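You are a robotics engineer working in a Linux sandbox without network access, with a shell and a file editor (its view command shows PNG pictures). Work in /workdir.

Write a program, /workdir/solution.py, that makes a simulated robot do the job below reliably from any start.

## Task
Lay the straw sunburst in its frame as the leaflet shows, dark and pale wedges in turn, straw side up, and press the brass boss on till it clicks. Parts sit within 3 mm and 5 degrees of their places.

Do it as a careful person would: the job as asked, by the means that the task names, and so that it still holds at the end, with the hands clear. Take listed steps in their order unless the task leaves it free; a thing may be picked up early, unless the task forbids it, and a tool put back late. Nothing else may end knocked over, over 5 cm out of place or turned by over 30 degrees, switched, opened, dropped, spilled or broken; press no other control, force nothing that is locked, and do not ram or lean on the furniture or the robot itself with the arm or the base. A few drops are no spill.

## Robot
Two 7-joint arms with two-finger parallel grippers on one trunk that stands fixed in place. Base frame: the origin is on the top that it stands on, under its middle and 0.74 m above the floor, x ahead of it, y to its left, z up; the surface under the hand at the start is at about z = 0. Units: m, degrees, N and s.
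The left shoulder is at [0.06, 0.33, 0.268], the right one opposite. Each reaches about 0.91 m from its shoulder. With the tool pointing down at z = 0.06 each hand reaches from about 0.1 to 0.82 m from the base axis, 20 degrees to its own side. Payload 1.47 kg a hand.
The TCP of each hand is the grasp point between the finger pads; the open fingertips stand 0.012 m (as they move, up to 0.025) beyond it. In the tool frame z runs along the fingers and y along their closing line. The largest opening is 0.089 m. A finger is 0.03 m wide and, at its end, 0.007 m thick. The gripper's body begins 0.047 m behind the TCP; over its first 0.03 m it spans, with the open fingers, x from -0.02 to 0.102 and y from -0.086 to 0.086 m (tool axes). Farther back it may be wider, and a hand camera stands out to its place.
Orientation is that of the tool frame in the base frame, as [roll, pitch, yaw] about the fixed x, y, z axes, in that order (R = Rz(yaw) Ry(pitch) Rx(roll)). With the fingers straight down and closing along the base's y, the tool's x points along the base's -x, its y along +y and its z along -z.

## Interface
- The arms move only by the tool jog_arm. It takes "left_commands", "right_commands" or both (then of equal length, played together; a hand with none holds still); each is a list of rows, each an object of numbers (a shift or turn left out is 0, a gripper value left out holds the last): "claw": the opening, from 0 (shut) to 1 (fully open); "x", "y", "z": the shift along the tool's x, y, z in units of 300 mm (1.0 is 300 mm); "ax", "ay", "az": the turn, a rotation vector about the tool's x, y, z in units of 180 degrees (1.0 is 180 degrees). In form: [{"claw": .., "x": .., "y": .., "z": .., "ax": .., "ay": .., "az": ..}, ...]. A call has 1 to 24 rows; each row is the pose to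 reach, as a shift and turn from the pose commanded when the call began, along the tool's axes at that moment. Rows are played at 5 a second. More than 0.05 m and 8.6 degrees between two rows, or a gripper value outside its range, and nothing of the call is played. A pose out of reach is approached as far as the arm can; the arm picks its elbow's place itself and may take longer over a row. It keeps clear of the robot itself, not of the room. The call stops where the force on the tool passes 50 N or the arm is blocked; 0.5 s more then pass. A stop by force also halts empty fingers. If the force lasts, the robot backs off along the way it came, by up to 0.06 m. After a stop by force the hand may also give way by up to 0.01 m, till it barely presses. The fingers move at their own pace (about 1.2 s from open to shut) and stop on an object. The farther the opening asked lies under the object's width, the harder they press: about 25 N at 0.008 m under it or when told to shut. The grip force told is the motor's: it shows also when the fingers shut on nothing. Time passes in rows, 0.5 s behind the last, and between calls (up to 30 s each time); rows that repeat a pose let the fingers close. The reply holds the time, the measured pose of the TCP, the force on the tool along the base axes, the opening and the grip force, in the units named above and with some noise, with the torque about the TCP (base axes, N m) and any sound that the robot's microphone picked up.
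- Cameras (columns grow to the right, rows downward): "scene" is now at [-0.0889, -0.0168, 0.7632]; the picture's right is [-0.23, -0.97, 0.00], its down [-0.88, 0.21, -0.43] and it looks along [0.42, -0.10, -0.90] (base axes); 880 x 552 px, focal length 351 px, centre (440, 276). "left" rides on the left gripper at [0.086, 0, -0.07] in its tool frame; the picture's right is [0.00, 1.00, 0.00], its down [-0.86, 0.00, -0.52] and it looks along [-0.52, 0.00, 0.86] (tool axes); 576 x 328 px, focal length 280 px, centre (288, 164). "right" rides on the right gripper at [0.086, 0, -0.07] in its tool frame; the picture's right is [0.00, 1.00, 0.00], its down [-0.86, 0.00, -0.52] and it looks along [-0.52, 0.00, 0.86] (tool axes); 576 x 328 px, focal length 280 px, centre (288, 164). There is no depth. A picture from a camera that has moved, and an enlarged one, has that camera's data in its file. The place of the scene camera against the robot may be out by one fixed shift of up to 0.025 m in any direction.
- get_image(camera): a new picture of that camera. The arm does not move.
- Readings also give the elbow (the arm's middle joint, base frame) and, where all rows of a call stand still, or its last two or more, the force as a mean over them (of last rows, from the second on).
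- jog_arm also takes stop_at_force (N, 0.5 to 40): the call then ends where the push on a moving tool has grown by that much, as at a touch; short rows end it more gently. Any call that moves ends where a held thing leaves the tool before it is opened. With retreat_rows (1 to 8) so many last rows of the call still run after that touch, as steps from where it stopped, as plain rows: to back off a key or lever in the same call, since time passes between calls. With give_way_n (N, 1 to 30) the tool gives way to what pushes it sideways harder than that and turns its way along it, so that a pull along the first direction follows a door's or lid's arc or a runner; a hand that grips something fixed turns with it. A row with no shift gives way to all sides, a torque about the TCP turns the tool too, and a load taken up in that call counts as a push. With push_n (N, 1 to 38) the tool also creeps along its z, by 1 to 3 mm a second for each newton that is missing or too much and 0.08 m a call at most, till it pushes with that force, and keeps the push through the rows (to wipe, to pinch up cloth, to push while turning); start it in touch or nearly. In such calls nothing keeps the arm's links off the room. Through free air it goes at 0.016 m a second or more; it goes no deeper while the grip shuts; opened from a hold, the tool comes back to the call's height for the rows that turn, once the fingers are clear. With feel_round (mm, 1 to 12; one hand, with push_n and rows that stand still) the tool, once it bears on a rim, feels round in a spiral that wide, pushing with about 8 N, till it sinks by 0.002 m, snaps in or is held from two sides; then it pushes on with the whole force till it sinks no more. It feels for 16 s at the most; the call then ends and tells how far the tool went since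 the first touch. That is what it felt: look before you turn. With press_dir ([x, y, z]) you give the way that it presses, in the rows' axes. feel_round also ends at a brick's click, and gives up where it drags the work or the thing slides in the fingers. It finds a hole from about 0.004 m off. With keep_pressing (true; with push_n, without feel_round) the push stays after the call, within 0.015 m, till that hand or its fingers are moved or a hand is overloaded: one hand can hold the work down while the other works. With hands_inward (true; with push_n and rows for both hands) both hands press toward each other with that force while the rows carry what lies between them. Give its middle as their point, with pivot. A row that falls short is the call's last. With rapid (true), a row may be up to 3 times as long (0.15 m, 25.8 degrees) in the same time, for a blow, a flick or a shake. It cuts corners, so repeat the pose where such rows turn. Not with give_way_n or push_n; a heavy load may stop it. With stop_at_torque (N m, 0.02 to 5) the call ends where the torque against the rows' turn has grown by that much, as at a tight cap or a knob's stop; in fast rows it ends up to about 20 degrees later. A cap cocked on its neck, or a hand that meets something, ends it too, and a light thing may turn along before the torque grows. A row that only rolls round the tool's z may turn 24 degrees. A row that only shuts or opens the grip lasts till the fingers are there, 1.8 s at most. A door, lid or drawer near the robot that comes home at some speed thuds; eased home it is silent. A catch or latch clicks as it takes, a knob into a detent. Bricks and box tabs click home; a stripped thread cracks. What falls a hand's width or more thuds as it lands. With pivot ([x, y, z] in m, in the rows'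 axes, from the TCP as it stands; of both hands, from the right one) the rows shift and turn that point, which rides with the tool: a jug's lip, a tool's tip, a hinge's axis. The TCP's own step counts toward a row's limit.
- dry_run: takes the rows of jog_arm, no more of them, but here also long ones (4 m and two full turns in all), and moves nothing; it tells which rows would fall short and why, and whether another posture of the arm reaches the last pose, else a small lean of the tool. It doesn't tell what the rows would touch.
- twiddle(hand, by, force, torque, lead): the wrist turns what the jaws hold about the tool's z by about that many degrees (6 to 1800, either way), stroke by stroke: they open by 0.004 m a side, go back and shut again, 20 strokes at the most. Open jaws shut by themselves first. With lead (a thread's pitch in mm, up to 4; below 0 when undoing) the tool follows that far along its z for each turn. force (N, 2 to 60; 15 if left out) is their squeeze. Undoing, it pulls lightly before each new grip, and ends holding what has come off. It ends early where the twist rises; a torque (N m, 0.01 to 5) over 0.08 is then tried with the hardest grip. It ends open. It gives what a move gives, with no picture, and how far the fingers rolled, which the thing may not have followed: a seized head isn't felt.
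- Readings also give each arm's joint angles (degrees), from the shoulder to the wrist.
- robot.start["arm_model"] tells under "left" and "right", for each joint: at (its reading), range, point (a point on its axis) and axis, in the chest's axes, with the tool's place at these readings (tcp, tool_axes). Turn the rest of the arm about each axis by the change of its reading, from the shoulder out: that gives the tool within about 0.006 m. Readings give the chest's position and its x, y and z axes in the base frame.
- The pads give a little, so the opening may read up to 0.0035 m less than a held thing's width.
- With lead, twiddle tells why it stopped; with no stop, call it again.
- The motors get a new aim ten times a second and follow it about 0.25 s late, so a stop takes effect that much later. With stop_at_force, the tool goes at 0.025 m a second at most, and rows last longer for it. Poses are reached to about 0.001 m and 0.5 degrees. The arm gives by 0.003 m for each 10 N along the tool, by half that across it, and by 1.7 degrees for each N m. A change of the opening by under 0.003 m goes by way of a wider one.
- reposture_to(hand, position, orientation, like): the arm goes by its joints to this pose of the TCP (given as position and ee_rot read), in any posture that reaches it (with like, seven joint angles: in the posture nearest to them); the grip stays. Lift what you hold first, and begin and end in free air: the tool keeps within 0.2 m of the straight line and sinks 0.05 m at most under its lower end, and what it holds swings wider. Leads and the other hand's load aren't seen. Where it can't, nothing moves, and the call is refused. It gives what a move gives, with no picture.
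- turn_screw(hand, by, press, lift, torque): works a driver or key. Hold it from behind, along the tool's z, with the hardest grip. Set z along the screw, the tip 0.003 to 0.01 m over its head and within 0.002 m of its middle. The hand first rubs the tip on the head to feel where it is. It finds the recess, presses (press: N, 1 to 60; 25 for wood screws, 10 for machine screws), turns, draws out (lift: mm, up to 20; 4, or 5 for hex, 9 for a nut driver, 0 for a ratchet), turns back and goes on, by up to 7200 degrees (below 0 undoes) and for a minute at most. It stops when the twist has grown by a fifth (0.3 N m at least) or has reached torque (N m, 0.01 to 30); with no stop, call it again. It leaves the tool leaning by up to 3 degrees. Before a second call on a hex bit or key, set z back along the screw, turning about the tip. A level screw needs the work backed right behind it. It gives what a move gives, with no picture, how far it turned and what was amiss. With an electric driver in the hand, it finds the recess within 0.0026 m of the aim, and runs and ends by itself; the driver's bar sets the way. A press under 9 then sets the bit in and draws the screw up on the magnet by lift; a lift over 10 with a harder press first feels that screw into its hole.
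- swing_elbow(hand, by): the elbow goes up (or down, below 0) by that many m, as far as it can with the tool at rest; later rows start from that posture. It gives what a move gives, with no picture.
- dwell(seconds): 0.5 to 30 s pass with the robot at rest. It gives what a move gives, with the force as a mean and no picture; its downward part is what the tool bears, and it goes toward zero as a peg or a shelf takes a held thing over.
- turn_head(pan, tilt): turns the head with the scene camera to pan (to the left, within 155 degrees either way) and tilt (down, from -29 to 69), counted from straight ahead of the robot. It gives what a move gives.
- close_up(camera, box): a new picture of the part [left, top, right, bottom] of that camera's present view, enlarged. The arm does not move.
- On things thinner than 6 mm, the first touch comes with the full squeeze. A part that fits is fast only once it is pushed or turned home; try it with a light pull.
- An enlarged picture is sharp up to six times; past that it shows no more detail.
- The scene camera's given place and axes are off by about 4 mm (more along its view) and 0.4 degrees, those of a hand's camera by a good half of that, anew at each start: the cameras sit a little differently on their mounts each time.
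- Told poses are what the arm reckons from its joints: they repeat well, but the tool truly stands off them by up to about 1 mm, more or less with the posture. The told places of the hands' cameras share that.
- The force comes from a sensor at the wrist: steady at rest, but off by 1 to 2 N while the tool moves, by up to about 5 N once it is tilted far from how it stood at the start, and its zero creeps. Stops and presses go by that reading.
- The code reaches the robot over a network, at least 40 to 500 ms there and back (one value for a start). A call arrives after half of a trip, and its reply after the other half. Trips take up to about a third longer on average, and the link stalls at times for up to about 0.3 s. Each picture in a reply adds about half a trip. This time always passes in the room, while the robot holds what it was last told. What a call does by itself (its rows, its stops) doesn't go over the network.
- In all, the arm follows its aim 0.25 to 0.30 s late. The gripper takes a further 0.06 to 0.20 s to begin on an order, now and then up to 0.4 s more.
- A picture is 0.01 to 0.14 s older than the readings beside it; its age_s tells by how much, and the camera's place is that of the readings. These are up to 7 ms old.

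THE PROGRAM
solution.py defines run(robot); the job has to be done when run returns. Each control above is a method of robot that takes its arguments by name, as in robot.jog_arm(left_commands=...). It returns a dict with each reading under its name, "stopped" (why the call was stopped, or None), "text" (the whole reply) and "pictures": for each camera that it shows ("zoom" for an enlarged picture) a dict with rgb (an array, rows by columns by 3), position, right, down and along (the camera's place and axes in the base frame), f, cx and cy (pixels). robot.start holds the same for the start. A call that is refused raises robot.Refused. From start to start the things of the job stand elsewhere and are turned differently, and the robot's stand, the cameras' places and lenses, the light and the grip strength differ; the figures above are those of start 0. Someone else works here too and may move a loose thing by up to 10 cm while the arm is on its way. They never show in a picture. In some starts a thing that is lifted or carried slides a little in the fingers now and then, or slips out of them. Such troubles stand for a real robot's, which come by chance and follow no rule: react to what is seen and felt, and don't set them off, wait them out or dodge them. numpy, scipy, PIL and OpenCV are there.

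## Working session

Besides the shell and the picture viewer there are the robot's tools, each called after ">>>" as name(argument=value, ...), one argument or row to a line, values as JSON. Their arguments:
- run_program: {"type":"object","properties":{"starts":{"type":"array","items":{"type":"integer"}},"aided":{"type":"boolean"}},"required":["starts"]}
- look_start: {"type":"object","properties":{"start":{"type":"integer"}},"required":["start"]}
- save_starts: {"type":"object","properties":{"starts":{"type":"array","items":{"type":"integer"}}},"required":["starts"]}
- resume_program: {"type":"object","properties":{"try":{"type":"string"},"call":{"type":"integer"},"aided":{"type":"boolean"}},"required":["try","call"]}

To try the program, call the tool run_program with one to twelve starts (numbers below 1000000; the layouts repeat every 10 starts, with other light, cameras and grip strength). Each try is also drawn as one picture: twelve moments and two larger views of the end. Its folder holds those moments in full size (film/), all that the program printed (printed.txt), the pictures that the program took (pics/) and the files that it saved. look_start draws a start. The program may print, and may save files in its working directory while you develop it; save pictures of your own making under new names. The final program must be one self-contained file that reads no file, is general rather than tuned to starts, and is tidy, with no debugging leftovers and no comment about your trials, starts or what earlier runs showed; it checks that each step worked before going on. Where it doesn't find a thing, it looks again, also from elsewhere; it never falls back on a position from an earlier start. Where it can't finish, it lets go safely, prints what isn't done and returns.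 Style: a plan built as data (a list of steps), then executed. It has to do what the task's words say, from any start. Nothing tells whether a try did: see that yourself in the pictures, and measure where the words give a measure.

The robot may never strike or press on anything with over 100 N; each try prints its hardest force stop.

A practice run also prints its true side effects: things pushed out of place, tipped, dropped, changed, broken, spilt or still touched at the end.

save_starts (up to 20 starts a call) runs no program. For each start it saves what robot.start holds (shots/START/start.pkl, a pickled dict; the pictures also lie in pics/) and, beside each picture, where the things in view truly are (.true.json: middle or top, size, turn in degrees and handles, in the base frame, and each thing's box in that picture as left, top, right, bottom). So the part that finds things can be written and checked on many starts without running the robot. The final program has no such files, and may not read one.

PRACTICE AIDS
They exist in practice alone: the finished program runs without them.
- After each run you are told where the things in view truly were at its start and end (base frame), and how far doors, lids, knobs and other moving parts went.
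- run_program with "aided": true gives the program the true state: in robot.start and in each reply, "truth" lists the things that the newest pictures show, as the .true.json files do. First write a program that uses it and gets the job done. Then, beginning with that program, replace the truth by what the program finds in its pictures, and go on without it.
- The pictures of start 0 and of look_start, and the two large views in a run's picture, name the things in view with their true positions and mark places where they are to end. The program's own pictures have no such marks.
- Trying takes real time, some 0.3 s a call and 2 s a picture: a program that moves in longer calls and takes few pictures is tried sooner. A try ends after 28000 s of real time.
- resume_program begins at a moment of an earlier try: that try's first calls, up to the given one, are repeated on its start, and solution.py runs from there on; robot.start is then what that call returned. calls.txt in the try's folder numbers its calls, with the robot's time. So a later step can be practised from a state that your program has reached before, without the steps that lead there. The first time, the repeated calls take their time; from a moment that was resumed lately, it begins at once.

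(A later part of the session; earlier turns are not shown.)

>>> run_program(
  starts=[200,201,202,203,204,205,206,207,208,209],
)

```text
start 200: the program ran to its end; ended at 1061 s after 673 calls; force stops 0; side effects: none; picture: runs/029_start200/film.png
truly, at the start (base frame, m): thin dark wedge middle [0.468, 0.401, 0.005], turned -178.0 degrees; thick pale wedge middle [0.199, -0.431, 0.009], turned -15.0 degrees; thin dark wedge middle [0.428, -0.459, 0.005], turned -161.0 degrees; thick pale wedge middle [0.41, 0.067, 0.009], turned 180.0 degrees; thick pale wedge middle [0.208, 0.318, 0.009], turned 62.0 degrees; thin dark wedge middle [0.527, 0.174, 0.005], turned -153.0 degrees; thick pale wedge middle [0.487, -0.601, 0.009], turned 75.0 degrees; thin dark wedge middle [0.459, -0.278, 0.005], turned -101.0 degrees; thick pale wedge middle [0.391, 0.274, 0.009], turned 178.0 degrees; thin dark wedge middle [0.159, 0.15, 0.005], turned -6.0 degrees; thick pale wedge middle [0.314, -0.381, 0.009], turned 86.0 degrees; thin dark wedge middle [0.418, 0.166, 0.005], turned -96.0 degrees; thick pale wedge middle [0.11, -0.625, 0.009], turned 175.0 degrees; thin dark wedge middle [0.061, -0.167, 0.005], turned 140.0 degrees; thick pale wedge middle [0.219, 0.042, 0.009], turned -50.0 degrees; brass boss middle [0.45, -0.005, 0.009], turned -142.0 degrees
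truly, at the end (base frame, m): thin dark wedge middle [0.336, -0.06, 0.014], turned 67.0 degrees; thick pale wedge middle [0.3, -0.064, 0.018], turned 90.0 degrees; thin dark wedge middle [0.265, -0.061, 0.014], turned 113.0 degrees; thick pale wedge middle [0.354, -0.207, 0.018], turned -50.0 degrees; thin dark wedge middle [0.244, -0.105, 0.014], turned 150.0 degrees; thick pale wedge middle [0.247, -0.14, 0.018], turned 180.0 degrees; thin dark wedge middle [0.356, -0.105, 0.014], turned 30.0 degrees; thick pale wedge middle [0.354, -0.072, 0.018], turned 50.0 degrees; thin dark wedge middle [0.265, -0.22, 0.014], turned -113.0 degrees; thick pale wedge middle [0.3, -0.216, 0.018], turned -90.0 degrees; thin dark wedge middle [0.335, -0.219, 0.014], turned -67.0 degrees; thick pale wedge middle [0.246, -0.073, 0.018], turned 130.0 degrees; thin dark wedge middle [0.356, -0.175, 0.014], turned -30.0 degrees; thick pale wedge middle [0.353, -0.14, 0.018], turned 0.0 degrees; thin dark wedge middle [0.243, -0.175, 0.014], turned -150.0 degrees; thick pale wedge middle [0.246, -0.208, 0.018], turned -130.0 degrees
The wedge for cell 4: the right arm stopped short (stopped in row 2 (right hand): the held thing left the tool; the commanded pose is now the measured one).
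The sunburst is laid and the boss has clicked home.

start 201: the program ran to its end; ended at 1079 s after 624 calls; force stops 0; side effects: none; picture: runs/029_start201/film.png
truly, at the start (base frame, m): thin dark wedge middle [0.406, 0.158, 0.005], turned 82.0 degrees; thick pale wedge middle [0.533, -0.636, 0.009], turned 38.0 degrees; thin dark wedge middle [0.493, -0.49, 0.005], turned -1.0 degrees; thick pale wedge middle [0.461, -0.024, 0.009], turned -55.0 degrees; thick pale wedge middle [0.352, 0.03, 0.009], turned 31.0 degrees; thin dark wedge middle [0.448, 0.274, 0.005], turned -5.0 degrees; thick pale wedge middle [0.41, -0.413, 0.009], turned 0.0 degrees; thin dark wedge middle [0.103, -0.198, 0.005], turned -149.0 degrees; thick pale wedge middle [0.533, 0.179, 0.009], turned 164.0 degrees; thin dark wedge middle [0.129, -0.055, 0.005], turned -133.0 degrees; thick pale wedge middle [0.219, -0.347, 0.009], turned -170.0 degrees; thin dark wedge middle [0.385, 0.393, 0.005], turned 104.0 degrees; thick pale wedge middle [0.374, -0.612, 0.009], turned 0.0 degrees; thin dark wedge middle [0.391, -0.336, 0.005], turned 34.0 degrees; thick pale wedge middle [0.198, 0.33, 0.009], turned -120.0 degrees; brass boss middle [0.462, -0.24, 0.009], turned 160.0 degrees
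truly, at the end (base frame, m): thin dark wedge middle [0.265, -0.22, 0.014], turned -113.0 degrees; thick pale wedge middle [0.3, -0.065, 0.018], turned 90.0 degrees; thin dark wedge middle [0.265, -0.061, 0.014], turned 113.0 degrees; thick pale wedge middle [0.246, -0.072, 0.018], turned 130.0 degrees; thin dark wedge middle [0.244, -0.105, 0.014], turned 150.0 degrees; thick pale wedge middle [0.247, -0.14, 0.018], turned -180.0 degrees; thin dark wedge middle [0.357, -0.104, 0.014], turned 29.0 degrees; thick pale wedge middle [0.354, -0.073, 0.018], turned 50.0 degrees; thin dark wedge middle [0.335, -0.061, 0.014], turned 67.0 degrees; thick pale wedge middle [0.3, -0.216, 0.018], turned -90.0 degrees; thin dark wedge middle [0.335, -0.219, 0.014], turned -67.0 degrees; thick pale wedge middle [0.355, -0.209, 0.018], turned -50.0 degrees; thin dark wedge middle [0.357, -0.176, 0.014], turned -30.0 degrees; thick pale wedge middle [0.353, -0.14, 0.018], turned 0.0 degrees; thin dark wedge middle [0.244, -0.175, 0.014], turned -150.0 degrees; thick pale wedge middle [0.246, -0.207, 0.018], turned -131.0 degrees
The wedge for cell 11: the fingers met something on the way down.
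The sunburst is laid and the boss has clicked home.

start 202: the program ran to its end; ended at 1191 s after 622 calls; force stops 0; side effects: none; picture: runs/029_start202/film.png
truly, at the start (base frame, m): thin dark wedge middle [0.23, 0.275, 0.005], turned 107.0 degrees; thick pale wedge middle [0.331, -0.641, 0.009], turned 62.0 degrees; thin dark wedge middle [0.447, -0.58, 0.005], turned 93.0 degrees; thick pale wedge middle [0.484, 0.014, 0.009], turned -39.0 degrees; thin dark wedge middle [0.556, -0.577, 0.005], turned 105.0 degrees; thick pale wedge middle [0.196, -0.21, 0.009], turned -70.0 degrees; thin dark wedge middle [0.532, 0.232, 0.005], turned -166.0 degrees; thick pale wedge middle [0.352, -0.385, 0.009], turned -26.0 degrees; thin dark wedge middle [0.505, -0.379, 0.005], turned 52.0 degrees; thick pale wedge middle [0.586, 0.131, 0.009], turned 174.0 degrees; thin dark wedge middle [0.244, 0.114, 0.005], turned -103.0 degrees; thin dark wedge middle [0.553, 0.336, 0.005], turned -150.0 degrees; thick pale wedge middle [0.467, -0.707, 0.009], turned 70.0 degrees; thin dark wedge middle [0.232, -0.393, 0.005], turned 62.0 degrees; thick pale wedge middle [0.37, 0.226, 0.009], turned -75.0 degrees; brass boss middle [0.533, -0.149, 0.009], turned 175.0 degrees
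truly, at the end (base frame, m): thin dark wedge middle [0.315, -0.27, 0.014], turned -113.0 degrees; thick pale wedge middle [0.35, -0.115, 0.018], turned 90.0 degrees; thin dark wedge middle [0.385, -0.269, 0.014], turned -67.0 degrees; thick pale wedge middle [0.404, -0.257, 0.018], turned -50.0 degrees; thin dark wedge middle [0.294, -0.155, 0.014], turned 150.0 degrees; thick pale wedge middle [0.297, -0.19, 0.018], turned 180.0 degrees; thin dark wedge middle [0.406, -0.155, 0.014], turned 30.0 degrees; thick pale wedge middle [0.404, -0.123, 0.018], turned 50.0 degrees; thin dark wedge middle [0.385, -0.111, 0.014], turned 67.0 degrees; thick pale wedge middle [0.35, -0.265, 0.018], turned -90.0 degrees; thin dark wedge middle [0.315, -0.11, 0.014], turned 112.0 degrees; thick pale wedge middle [0.296, -0.123, 0.018], turned 130.0 degrees; thin dark wedge middle [0.406, -0.225, 0.014], turned -30.0 degrees; thick pale wedge middle [0.403, -0.19, 0.018], turned 0.0 degrees; thin dark wedge middle [0.293, -0.225, 0.014], turned -150.0 degrees; thick pale wedge middle [0.295, -0.258, 0.018], turned -130.0 degrees
The wedge for cell 2: it isn't where it was.
The wedge for cell 10: it isn't where it was.
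The sunburst is laid and the boss has clicked home.

start 203: the program ran to its end; ended at 988 s after 655 calls; force stops 0; side effects: none; picture: runs/029_start203/film.png
truly, at the start (base frame, m): thin dark wedge middle [0.185, 0.167, 0.005], turned 22.0 degrees; thick pale wedge middle [0.242, -0.4, 0.009], turned -58.0 degrees; thin dark wedge middle [0.604, -0.549, 0.005], turned 68.0 degrees; thick pale wedge middle [0.508, -0.109, 0.009], turned 79.0 degrees; thick pale wedge middle [0.087, -0.102, 0.009], turned -72.0 degrees; thin dark wedge middle [0.414, 0.333, 0.005], turned -34.0 degrees; thick pale wedge middle [0.332, -0.601, 0.009], turned -123.0 degrees; thin dark wedge middle [0.443, -0.427, 0.005], turned 173.0 degrees; thick pale wedge middle [0.467, 0.202, 0.009], turned -168.0 degrees; thin dark wedge middle [0.215, 0.345, 0.005], turned -15.0 degrees; thick pale wedge middle [0.336, -0.443, 0.009], turned 82.0 degrees; thin dark wedge middle [0.51, 0.092, 0.005], turned 13.0 degrees; thick pale wedge middle [0.423, -0.597, 0.009], turned 91.0 degrees; thin dark wedge middle [0.132, -0.209, 0.005], turned -48.0 degrees; thick pale wedge middle [0.224, 0.022, 0.009], turned 163.0 degrees; brass boss middle [0.488, -0.247, 0.009], turned -58.0 degrees
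truly, at the end (base frame, m): thin dark wedge middle [0.314, -0.269, 0.014], turned -113.0 degrees; thick pale wedge middle [0.35, -0.114, 0.018], turned 90.0 degrees; thin dark wedge middle [0.385, -0.269, 0.014], turned -67.0 degrees; thick pale wedge middle [0.404, -0.258, 0.018], turned -50.0 degrees; thin dark wedge middle [0.407, -0.225, 0.014], turned -30.0 degrees; thick pale wedge middle [0.404, -0.19, 0.018], turned 0.0 degrees; thin dark wedge middle [0.407, -0.155, 0.014], turned 30.0 degrees; thick pale wedge middle [0.296, -0.257, 0.018], turned -131.0 degrees; thin dark wedge middle [0.386, -0.11, 0.014], turned 67.0 degrees; thick pale wedge middle [0.35, -0.266, 0.018], turned -90.0 degrees; thin dark wedge middle [0.315, -0.11, 0.014], turned 113.0 degrees; thick pale wedge middle [0.296, -0.123, 0.018], turned 131.0 degrees; thin dark wedge middle [0.294, -0.154, 0.014], turned 150.0 degrees; thick pale wedge middle [0.297, -0.19, 0.018], turned 180.0 degrees; thin dark wedge middle [0.293, -0.225, 0.014], turned -150.0 degrees; thick pale wedge middle [0.404, -0.122, 0.018], turned 50.0 degrees
The wedge for cell 3: it isn't where it was.
The sunburst is laid and the boss has clicked home.

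start 204: the program ran to its end; ended at 985 s after 531 calls; force stops 0; side effects: none; picture: runs/029_start204/film.png
truly, at the start (base frame, m): thick pale wedge middle [0.237, -0.398, 0.009], turned 164.0 degrees; thin dark wedge middle [0.392, -0.392, 0.005], turned -178.0 degrees; thick pale wedge middle [0.505, -0.008, 0.009], turned -30.0 degrees; thick pale wedge middle [0.512, 0.185, 0.009], turned -176.0 degrees; thin dark wedge middle [0.572, 0.332, 0.005], turned 148.0 degrees; thick pale wedge middle [0.577, -0.347, 0.009], turned 175.0 degrees; thin dark wedge middle [0.406, -0.279, 0.005], turned 6.0 degrees; thick pale wedge middle [0.301, 0.322, 0.009], turned 4.0 degrees; thin dark wedge middle [0.105, 0.127, 0.005], turned 11.0 degrees; thick pale wedge middle [0.401, -0.525, 0.009], turned -12.0 degrees; thin dark wedge middle [0.379, 0.201, 0.005], turned -139.0 degrees; thick pale wedge middle [0.645, -0.483, 0.009], turned 9.0 degrees; thin dark wedge middle [0.209, -0.102, 0.005], turned -119.0 degrees; thick pale wedge middle [0.412, 0.087, 0.009], turned 177.0 degrees; brass boss middle [0.524, -0.146, 0.009], turned 97.0 degrees; sunburst leaflet middle [0.686, -0.037, 0.133], turned -92.0 degrees
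truly, at the end (base frame, m): thin dark wedge middle [0.315, -0.169, 0.014], turned -113.0 degrees; thick pale wedge middle [0.35, -0.013, 0.018], turned 90.0 degrees; thin dark wedge middle [0.315, -0.01, 0.014], turned 113.0 degrees; thick pale wedge middle [0.296, -0.023, 0.018], turned 130.0 degrees; thin dark wedge middle [0.406, -0.125, 0.014], turned -30.0 degrees; thick pale wedge middle [0.403, -0.09, 0.018], turned 0.0 degrees; thin dark wedge middle [0.294, -0.125, 0.014], turned -150.0 degrees; thick pale wedge middle [0.296, -0.158, 0.018], turned -131.0 degrees; thin dark wedge middle [0.386, -0.011, 0.014], turned 67.0 degrees; thick pale wedge middle [0.35, -0.165, 0.018], turned -90.0 degrees; thin dark wedge middle [0.385, -0.169, 0.014], turned -67.0 degrees; thick pale wedge middle [0.404, -0.157, 0.018], turned -50.0 degrees; thin dark wedge middle [0.294, -0.055, 0.014], turned 150.0 degrees; thick pale wedge middle [0.297, -0.09, 0.018], turned 180.0 degrees; thin dark wedge middle [0.406, -0.055, 0.014], turned 30.0 degrees; thick pale wedge middle [0.404, -0.023, 0.018], turned 50.0 degrees
The sunburst is laid and the boss has clicked home.

start 205: the program ran to its end; ended at 848 s after 579 calls; force stops 0; side effects: none; picture: runs/029_start205/film.png
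truly, at the start (base frame, m): thin dark wedge middle [0.329, 0.205, 0.005], turned 7.0 degrees; thick pale wedge middle [0.139, -0.168, 0.009], turned 114.0 degrees; thick pale wedge middle [0.468, 0.038, 0.009], turned -148.0 degrees; thin dark wedge middle [0.442, -0.573, 0.005], turned 159.0 degrees; thick pale wedge middle [0.193, -0.041, 0.009], turned -109.0 degrees; thin dark wedge middle [0.572, 0.298, 0.005], turned -154.0 degrees; thick pale wedge middle [0.503, -0.464, 0.009], turned 17.0 degrees; thin dark wedge middle [0.452, -0.373, 0.005], turned 2.0 degrees; thick pale wedge middle [0.461, 0.167, 0.009], turned -111.0 degrees; thin dark wedge middle [0.226, 0.058, 0.005], turned -177.0 degrees; thin dark wedge middle [0.396, 0.33, 0.005], turned -171.0 degrees; thick pale wedge middle [0.621, -0.557, 0.009], turned -32.0 degrees; thin dark wedge middle [0.24, -0.42, 0.005], turned 91.0 degrees; thick pale wedge middle [0.247, 0.31, 0.009], turned 47.0 degrees; brass boss middle [0.495, -0.112, 0.009], turned -144.0 degrees; sunburst leaflet middle [0.678, -0.114, 0.133], turned -86.0 degrees
truly, at the end (base frame, m): thin dark wedge middle [0.315, -0.27, 0.014], turned -113.0 degrees; thick pale wedge middle [0.35, -0.115, 0.018], turned 90.0 degrees; thin dark wedge middle [0.386, -0.269, 0.014], turned -67.0 degrees; thick pale wedge middle [0.295, -0.121, 0.018], turned 130.0 degrees; thin dark wedge middle [0.293, -0.154, 0.014], turned 150.0 degrees; thick pale wedge middle [0.404, -0.19, 0.018], turned 0.0 degrees; thin dark wedge middle [0.294, -0.225, 0.014], turned -150.0 degrees; thick pale wedge middle [0.404, -0.123, 0.018], turned 50.0 degrees; thin dark wedge middle [0.385, -0.111, 0.014], turned 67.0 degrees; thick pale wedge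 middle [0.35, -0.265, 0.018], turned -90.0 degrees; thin dark wedge middle [0.315, -0.111, 0.014], turned 113.0 degrees; thick pale wedge middle [0.404, -0.257, 0.018], turned -50.0 degrees; thin dark wedge middle [0.407, -0.226, 0.014], turned -29.0 degrees; thick pale wedge middle [0.297, -0.19, 0.018], turned 180.0 degrees; thin dark wedge middle [0.407, -0.155, 0.014], turned 30.0 degrees; thick pale wedge middle [0.295, -0.258, 0.018], turned -130.0 degrees
The wedge for cell 8: the right arm stopped short (stopped in row 10 (right hand): the held thing left the tool; the commanded pose is now the measured one).
The sunburst is laid and the boss has clicked home.

start 206: the program ran to its end; ended at 1193 s after 742 calls; force stops 0; side effects: none; picture: runs/029_start206/film.png
truly, at the start (base frame, m): thin dark wedge middle [0.35, 0.074, 0.005], turned 2.0 degrees; thick pale wedge middle [0.321, -0.613, 0.009], turned 9.0 degrees; thin dark wedge middle [0.557, -0.675, 0.005], turned 176.0 degrees; thick pale wedge middle [0.428, -0.01, 0.009], turned -159.0 degrees; thick pale wedge middle [0.215, -0.178, 0.009], turned -81.0 degrees; thin dark wedge middle [0.372, 0.26, 0.005], turned -148.0 degrees; thick pale wedge middle [0.519, -0.529, 0.009], turned -101.0 degrees; thin dark wedge middle [0.469, -0.355, 0.005], turned 40.0 degrees; thick pale wedge middle [0.544, 0.226, 0.009], turned -7.0 degrees; thin dark wedge middle [0.16, 0.018, 0.005], turned 68.0 degrees; thick pale wedge middle [0.384, -0.469, 0.009], turned -170.0 degrees; thin dark wedge middle [0.5, 0.137, 0.005], turned -12.0 degrees; thin dark wedge middle [0.272, -0.375, 0.005], turned -14.0 degrees; thick pale wedge middle [0.239, 0.304, 0.009], turned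 11.0 degrees; brass boss middle [0.493, -0.178, 0.009], turned 137.0 degrees; sunburst leaflet middle [0.681, -0.178, 0.133], turned -90.0 degrees
truly, at the end (base frame, m): thin dark wedge middle [0.385, -0.111, 0.014], turned 68.0 degrees; thick pale wedge middle [0.35, -0.265, 0.018], turned -90.0 degrees; thin dark wedge middle [0.315, -0.111, 0.014], turned 113.0 degrees; thick pale wedge middle [0.296, -0.123, 0.018], turned 131.0 degrees; thin dark wedge middle [0.406, -0.226, 0.014], turned -30.0 degrees; thick pale wedge middle [0.403, -0.19, 0.018], turned 0.0 degrees; thin dark wedge middle [0.406, -0.154, 0.014], turned 30.0 degrees; thick pale wedge middle [0.404, -0.123, 0.018], turned 50.0 degrees; thin dark wedge middle [0.314, -0.27, 0.014], turned -113.0 degrees; thick pale wedge middle [0.35, -0.115, 0.018], turned 90.0 degrees; thin dark wedge middle [0.385, -0.269, 0.014], turned -67.0 degrees; thick pale wedge middle [0.405, -0.257, 0.018], turned -50.0 degrees; thin dark wedge middle [0.294, -0.154, 0.014], turned 150.0 degrees; thick pale wedge middle [0.297, -0.19, 0.018], turned 180.0 degrees; thin dark wedge middle [0.294, -0.225, 0.014], turned -150.0 degrees; thick pale wedge middle [0.296, -0.257, 0.018], turned -130.0 degrees
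The wedge for cell 1: the fingers didn't get it.
The wedge for cell 13: it has slid too far in the fingers.
The wedge for cell 8: the right arm stopped short (stopped in row 8 (right hand): the held thing left the tool; the commanded pose is now the measured one).
The sunburst is laid and the boss has clicked home.

start 207: the program ran to its end; ended at 1145 s after 612 calls; force stops 0; side effects: none; picture: runs/029_start207/film.png
truly, at the start (base frame, m): thin dark wedge middle [0.116, 0.124, 0.005], turned 147.0 degrees; thick pale wedge middle [0.152, -0.217, 0.009], turned 26.0 degrees; thick pale wedge middle [0.501, -0.035, 0.009], turned 136.0 degrees; thin dark wedge middle [0.4, -0.551, 0.005], turned 28.0 degrees; thick pale wedge middle [0.384, -0.012, 0.009], turned -175.0 degrees; thin dark wedge middle [0.492, 0.279, 0.005], turned -64.0 degrees; thick pale wedge middle [0.562, -0.517, 0.009], turned 76.0 degrees; thin dark wedge middle [0.389, -0.386, 0.005], turned -31.0 degrees; thick pale wedge middle [0.384, 0.269, 0.009], turned 83.0 degrees; thin dark wedge middle [0.32, 0.13, 0.005], turned 148.0 degrees; thick pale wedge middle [0.487, -0.69, 0.009], turned 81.0 degrees; thin dark wedge middle [0.469, 0.148, 0.005], turned -169.0 degrees; thin dark wedge middle [0.225, -0.438, 0.005], turned 90.0 degrees; thick pale wedge middle [0.181, 0.242, 0.009], turned -11.0 degrees; brass boss middle [0.481, -0.202, 0.009], turned -51.0 degrees; sunburst leaflet middle [0.684, -0.19, 0.133], turned -90.0 degrees
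truly, at the end (base frame, m): thin dark wedge middle [0.315, -0.27, 0.014], turned -113.0 degrees; thick pale wedge middle [0.35, -0.115, 0.018], turned 90.0 degrees; thin dark wedge middle [0.385, -0.269, 0.014], turned -67.0 degrees; thick pale wedge middle [0.296, -0.123, 0.018], turned 130.0 degrees; thin dark wedge middle [0.406, -0.225, 0.014], turned -30.0 degrees; thick pale wedge middle [0.297, -0.19, 0.018], turned 180.0 degrees; thin dark wedge middle [0.294, -0.225, 0.014], turned -150.0 degrees; thick pale wedge middle [0.404, -0.123, 0.018], turned 50.0 degrees; thin dark wedge middle [0.385, -0.111, 0.014], turned 67.0 degrees; thick pale wedge middle [0.35, -0.265, 0.018], turned -90.0 degrees; thin dark wedge middle [0.315, -0.111, 0.014], turned 113.0 degrees; thick pale wedge middle [0.404, -0.257, 0.018], turned -50.0 degrees; thin dark wedge middle [0.293, -0.155, 0.014], turned 150.0 degrees; thick pale wedge middle [0.403, -0.19, 0.018], turned 0.0 degrees; thin dark wedge middle [0.406, -0.155, 0.014], turned 30.0 degrees; thick pale wedge middle [0.296, -0.257, 0.018], turned -130.0 degrees
The wedge for cell 0: the fingers didn't get it.
The sunburst is laid and the boss has clicked home.

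start 208: the program ran to its end; ended at 946 s after 649 calls; force stops 0; side effects: none; picture: runs/029_start208/film.png
truly, at the start (base frame, m): thin dark wedge middle [0.35, 0.363, 0.005], turned -139.0 degrees; thick pale wedge middle [0.28, -0.408, 0.009], turned 178.0 degrees; thin dark wedge middle [0.446, -0.484, 0.005], turned -177.0 degrees; thick pale wedge middle [0.192, -0.114, 0.009], turned -96.0 degrees; thick pale wedge middle [0.345, 0.061, 0.009], turned -173.0 degrees; thin dark wedge middle [0.534, 0.022, 0.005], turned -75.0 degrees; thick pale wedge middle [0.545, -0.376, 0.009], turned -66.0 degrees; thin dark wedge middle [0.366, -0.312, 0.005], turned -18.0 degrees; thick pale wedge middle [0.489, 0.233, 0.009], turned -85.0 degrees; thin dark wedge middle [0.193, 0.097, 0.005], turned -90.0 degrees; thick pale wedge middle [0.295, -0.531, 0.009], turned -23.0 degrees; thin dark wedge middle [0.445, 0.068, 0.005], turned 121.0 degrees; thick pale wedge middle [0.53, -0.575, 0.009], turned -139.0 degrees; thin dark wedge middle [0.11, -0.177, 0.005], turned 63.0 degrees; thick pale wedge middle [0.243, 0.238, 0.009], turned -33.0 degrees; brass boss middle [0.49, -0.209, 0.009], turned 59.0 degrees
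truly, at the end (base frame, m): thin dark wedge middle [0.315, -0.22, 0.014], turned -113.0 degrees; thick pale wedge middle [0.35, -0.215, 0.018], turned -90.0 degrees; thin dark wedge middle [0.315, -0.061, 0.014], turned 113.0 degrees; thick pale wedge middle [0.296, -0.072, 0.018], turned 131.0 degrees; thin dark wedge middle [0.406, -0.175, 0.014], turned -30.0 degrees; thick pale wedge middle [0.297, -0.14, 0.018], turned 180.0 degrees; thin dark wedge middle [0.294, -0.175, 0.014], turned -150.0 degrees; thick pale wedge middle [0.404, -0.072, 0.018], turned 50.0 degrees; thin dark wedge middle [0.386, -0.061, 0.014], turned 67.0 degrees; thick pale wedge middle [0.35, -0.065, 0.018], turned 90.0 degrees; thin dark wedge middle [0.385, -0.219, 0.014], turned -67.0 degrees; thick pale wedge middle [0.404, -0.207, 0.018], turned -50.0 degrees; thin dark wedge middle [0.293, -0.104, 0.014], turned 150.0 degrees; thick pale wedge middle [0.404, -0.14, 0.018], turned 0.0 degrees; thin dark wedge middle [0.406, -0.104, 0.014], turned 30.0 degrees; thick pale wedge middle [0.296, -0.208, 0.018], turned -130.0 degrees
The sunburst is laid and the boss has clicked home.

start 209: the program ran to its end; ended at 791 s after 569 calls; force stops 0; side effects: none; picture: runs/029_start209/film.png
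truly, at the start (base frame, m): thin dark wedge middle [0.346, 0.199, 0.005], turned 6.0 degrees; thick pale wedge middle [0.299, -0.419, 0.009], turned -101.0 degrees; thin dark wedge middle [0.559, -0.541, 0.005], turned -107.0 degrees; thick pale wedge middle [0.356, -0.014, 0.009], turned -14.0 degrees; thick pale wedge middle [0.238, -0.025, 0.009], turned -106.0 degrees; thin dark wedge middle [0.486, 0.275, 0.005], turned 37.0 degrees; thick pale wedge middle [0.419, -0.505, 0.009], turned 101.0 degrees; thin dark wedge middle [0.435, -0.366, 0.005], turned -1.0 degrees; thick pale wedge middle [0.596, 0.157, 0.009], turned -162.0 degrees; thin dark wedge middle [0.201, 0.061, 0.005], turned -173.0 degrees; thick pale wedge middle [0.308, -0.546, 0.009], turned -20.0 degrees; thin dark wedge middle [0.287, 0.305, 0.005], turned 10.0 degrees; thick pale wedge middle [0.454, -0.701, 0.009], turned -91.0 degrees; thin dark wedge middle [0.197, -0.181, 0.005], turned -40.0 degrees; thick pale wedge middle [0.42, 0.068, 0.009], turned 176.0 degrees; brass boss middle [0.55, 0.066, 0.009], turned 90.0 degrees
truly, at the end (base frame, m): thin dark wedge middle [0.315, -0.269, 0.014], turned -113.0 degrees; thick pale wedge middle [0.35, -0.265, 0.018], turned -90.0 degrees; thin dark wedge middle [0.315, -0.111, 0.014], turned 113.0 degrees; thick pale wedge middle [0.296, -0.123, 0.018], turned 131.0 degrees; thin dark wedge middle [0.406, -0.226, 0.014], turned -30.0 degrees; thick pale wedge middle [0.403, -0.19, 0.018], turned 0.0 degrees; thin dark wedge middle [0.294, -0.225, 0.014], turned -150.0 degrees; thick pale wedge middle [0.404, -0.123, 0.018], turned 50.0 degrees; thin dark wedge middle [0.386, -0.111, 0.014], turned 67.0 degrees; thick pale wedge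 middle [0.35, -0.115, 0.018], turned 90.0 degrees; thin dark wedge middle [0.385, -0.269, 0.014], turned -67.0 degrees; thick pale wedge middle [0.404, -0.257, 0.018], turned -50.0 degrees; thin dark wedge middle [0.294, -0.155, 0.014], turned 151.0 degrees; thick pale wedge middle [0.297, -0.19, 0.018], turned -180.0 degrees; thin dark wedge middle [0.407, -0.155, 0.014], turned 30.0 degrees; thick pale wedge middle [0.296, -0.257, 0.018], turned -130.0 degrees
The wedge for cell 9: it isn't where it was.
The sunburst is laid and the boss has clicked home.
```

```bash
cd /workdir && md5sum solution.py && ls runs/029_start200 runs/029_start200/film && ls runs/029_start200/pics | tail -6 && tail -25 runs/029_start200/calls.txt | cut -c1-160; cat runs/029_start200/printed.txt | cut -c1-200
```

```text
8552e23ef17783eedaef8886f1373523  solution.py
runs/029_start200:
calls.txt
film
film.png
pics
printed.txt
solution.py

runs/029_start200/film:
00_0s.png
01_36s.png
02_84s.png
03_121s.png
04_193s.png
05_267s.png
06_401s.png
07_526s.png
08_653s.png
09_763s.png
10_940s.png
11_1061s.png
701_right.json
701_right.png
709_right.json
709_right.png
713_right.json
713_right.png
649 1022.4 s jog_arm
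650 1024.1 s jog_arm
651 1025.6 s jog_arm
652 1027.7 s jog_arm
653 1027.9 s get_image
654 1030.0 s jog_arm
655 1030.9 s jog_arm
656 1031.8 s jog_arm
657 1032.0 s get_image
658 1033.7 s jog_arm
659 1034.6 s jog_arm
660 1035.5 s jog_arm
661 1038.4 s jog_arm
662 1040.0 s jog_arm
663 1041.3 s jog_arm
664 1042.9 s jog_arm
665 1044.2 s jog_arm
666 1045.1 s jog_arm
667 1047.5 s jog_arm
668 1048.7 s jog_arm
669 1052.6 s jog_arm
670 1055.3 s jog_arm
671 1057.2 s jog_arm
672 1059.3 s jog_arm
673 1061.4 s reposture_to
The wedge for cell 4: the right arm stopped short (stopped in row 2 (right hand): the held thing left the tool; the commanded pose is now the measured one).
The sunburst is laid and the boss has clicked home.
```

View /workdir/runs/029_start206/film.png

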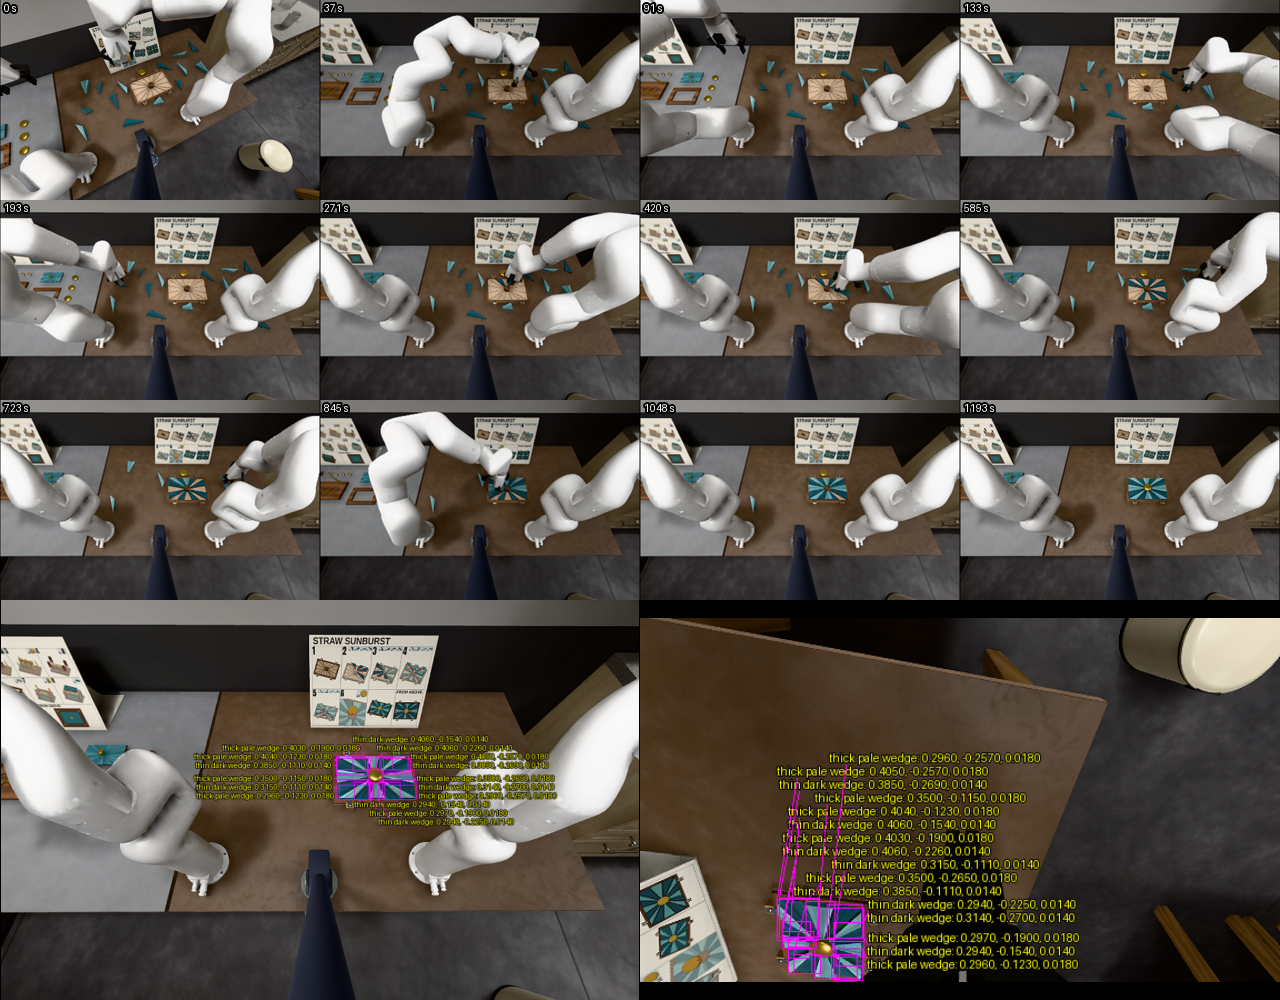

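```bash
cd /workdir && md5sum solution.py && ls runs | grep '^029' && ls runs/029_start200 runs/029_start200/film && python3 -c "
from PIL import Image
import glob
for d in sorted(glob.glob('runs/029_start20*')):
    print(d, Image.open(d+'/film.png').size, [ (f.split('/')[-1], Image.open(f).size) for f in sorted(glob.glob(d+'/film/*.png'))[-2:]])
"; for d in runs/029_start20*; do echo == $d; cat $d/printed.txt | tail -8; done
```

```text
8552e23ef17783eedaef8886f1373523  solution.py
029_start200
029_start201
029_start202
029_start203
029_start204
029_start205
029_start206
029_start207
029_start208
029_start209
runs/029_start200:
calls.txt
film
film.png
pics
printed.txt
solution.py

runs/029_start200/film:
00_0s.png
01_36s.png
02_84s.png
03_121s.png
04_193s.png
05_267s.png
06_401s.png
07_526s.png
08_653s.png
09_763s.png
10_940s.png
11_1061s.png
runs/029_start200 (1280, 1000) [('10_940s.png', (640, 400)), ('11_1061s.png', (640, 400))]
runs/029_start201 (1280, 1000) [('10_968s.png', (640, 400)), ('11_1079s.png', (640, 400))]
runs/029_start202 (1280, 1000) [('10_1043s.png', (640, 400)), ('11_1191s.png', (640, 400))]
runs/029_start203 (1280, 1000) [('10_854s.png', (640, 400)), ('11_988s.png', (640, 400))]
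runs/029_start204 (1280, 1000) [('10_852s.png', (640, 400)), ('11_985s.png', (640, 400))]
runs/029_start205 (1280, 1000) [('10_749s.png', (640, 400)), ('11_848s.png', (640, 400))]
runs/029_start206 (1280, 1000) [('10_1048s.png', (640, 400)), ('11_1193s.png', (640, 400))]
runs/029_start207 (1280, 1000) [('10_1013s.png', (640, 400)), ('11_1145s.png', (640, 400))]
runs/029_start208 (1280, 1000) [('10_818s.png', (640, 400)), ('11_946s.png', (640, 400))]
runs/029_start209 (1280, 1000) [('10_684s.png', (640, 400)), ('11_791s.png', (640, 400))]
== runs/029_start200
The wedge for cell 4: the right arm stopped short (stopped in row 2 (right hand): the held thing left the tool; the commanded pose is now the measured one).
The sunburst is laid and the boss has clicked home.
== runs/029_start201
The wedge for cell 11: the fingers met something on the way down.
The sunburst is laid and the boss has clicked home.
== runs/029_start202
The wedge for cell 2: it isn't where it was.
The wedge for cell 10: it isn't where it was.
The sunburst is laid and the boss has clicked home.
== runs/029_start203
The wedge for cell 3: it isn't where it was.
The sunburst is laid and the boss has clicked home.
== runs/029_start204
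The sunburst is laid and the boss has clicked home.
== runs/029_start205
The wedge for cell 8: the right arm stopped short (stopped in row 10 (right hand): the held thing left the tool; the commanded pose is now the measured one).
The sunburst is laid and the boss has clicked home.
== runs/029_start206
The wedge for cell 1: the fingers didn't get it.
The wedge for cell 13: it has slid too far in the fingers.
The wedge for cell 8: the right arm stopped short (stopped in row 8 (right hand): the held thing left the tool; the commanded pose is now the measured one).
The sunburst is laid and the boss has clicked home.
== runs/029_start207
The wedge for cell 0: the fingers didn't get it.
The sunburst is laid and the boss has clicked home.
== runs/029_start208
The sunburst is laid and the boss has clicked home.
== runs/029_start209
The wedge for cell 9: it isn't where it was.
The sunburst is laid and the boss has clicked home.
```

```bash
cd /workdir && python3 -c "
from PIL import Image, ImageDraw
import glob
ds=sorted(glob.glob('runs/029_start20*'))
for k,part in enumerate((ds[:5],ds[5:])):
    M=Image.new('RGB',(1280,400*3),'white')
    for i,d in enumerate(part):
        im=Image.open(d+'/film.png').convert('RGB')
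        c=im.crop((640,600,1280,1000))
        ImageDraw.Draw(c).text((5,385),d[-3:],fill=(255,0,0))
        M.paste(c,((i%2)*640,(i//2)*400))
    M.save(f'tmp/ends_029_{k}.png')
"
```

```text
(no output)
```

View /workdir/tmp/ends_029_0.png

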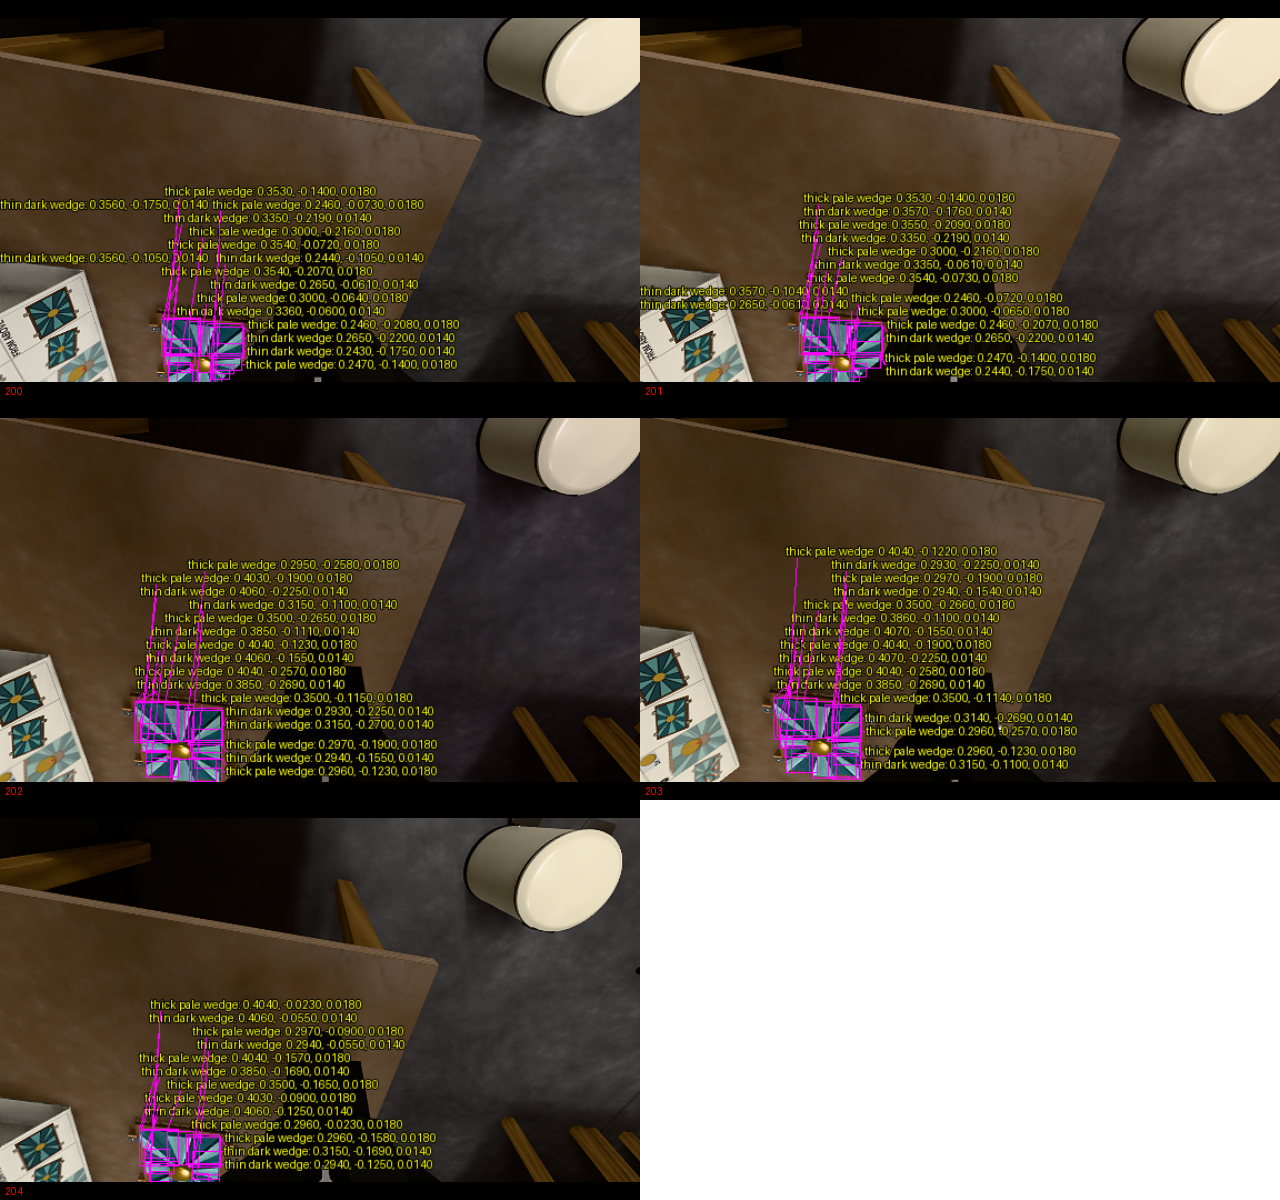

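View /workdir/tmp/ends_029_1.png

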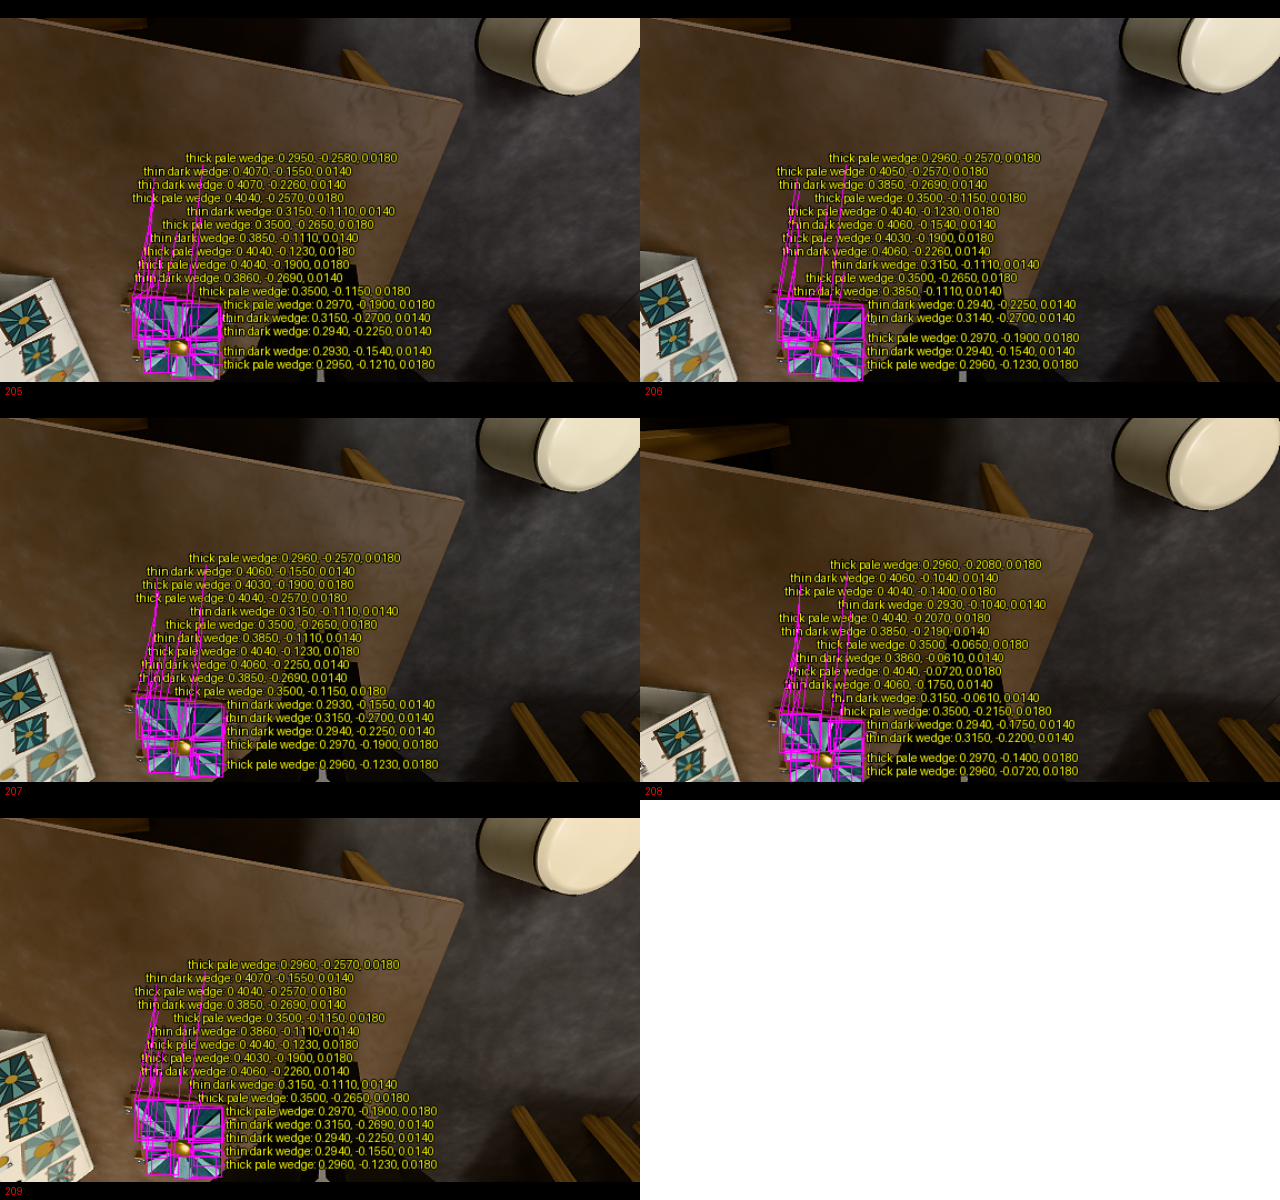

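```bash
cd /workdir && for d in runs/029_start20*; do echo $d $(ls $d/pics/*.png | sort -V | tail -4 | xargs -n1 basename); done; python3 -c "
from PIL import Image, ImageDraw
import glob,re,os
ds=sorted(glob.glob('runs/029_start20*'))
M=Image.new('RGB',(576*3,328*4),'white')
for i,d in enumerate(ds):
    fs=sorted(glob.glob(d+'/pics/*.png'),key=lambda f:int(re.match(r'\d+',os.path.basename(f)).group()))
    im=Image.open(fs[-1]).convert('RGB'); print(fs[-1],im.size)
    im.thumbnail((576,328))
    ImageDraw.Draw(im).text((5,5),d[-3:],fill=(255,0,0))
    M.paste(im,((i%3)*576,(i//3)*328))
M.save('tmp/ends_029_own.png')
"
```

```text
runs/029_start200 698_right.png 701_right.png 709_right.png 713_right.png
runs/029_start201 647_right.png 650_right.png 660_right.png 664_right.png
runs/029_start202 648_right.png 652_right.png 660_right.png 663_right.png
runs/029_start203 674_right.png 678_right.png 690_right.png 694_right.png
runs/029_start204 548_right.png 552_right.png 562_right.png 567_right.png
runs/029_start205 598_right.png 601_right.png 611_right.png 615_right.png
runs/029_start206 767_right.png 770_right.png 780_right.png 782_right.png
runs/029_start207 632_right.png 636_right.png 646_right.png 650_right.png
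runs/029_start208 670_right.png 673_right.png 684_right.png 686_right.png
runs/029_start209 586_right.png 589_right.png 600_right.png 604_right.png
runs/029_start200/pics/713_right.png (576, 328)
runs/029_start201/pics/664_right.png (576, 328)
runs/029_start202/pics/663_right.png (576, 328)
runs/029_start203/pics/694_right.png (576, 328)
runs/029_start204/pics/567_right.png (576, 328)
runs/029_start205/pics/615_right.png (576, 328)
runs/029_start206/pics/782_right.png (576, 328)
runs/029_start207/pics/650_right.png (576, 328)
runs/029_start208/pics/686_right.png (576, 328)
runs/029_start209/pics/604_right.png (576, 328)
```

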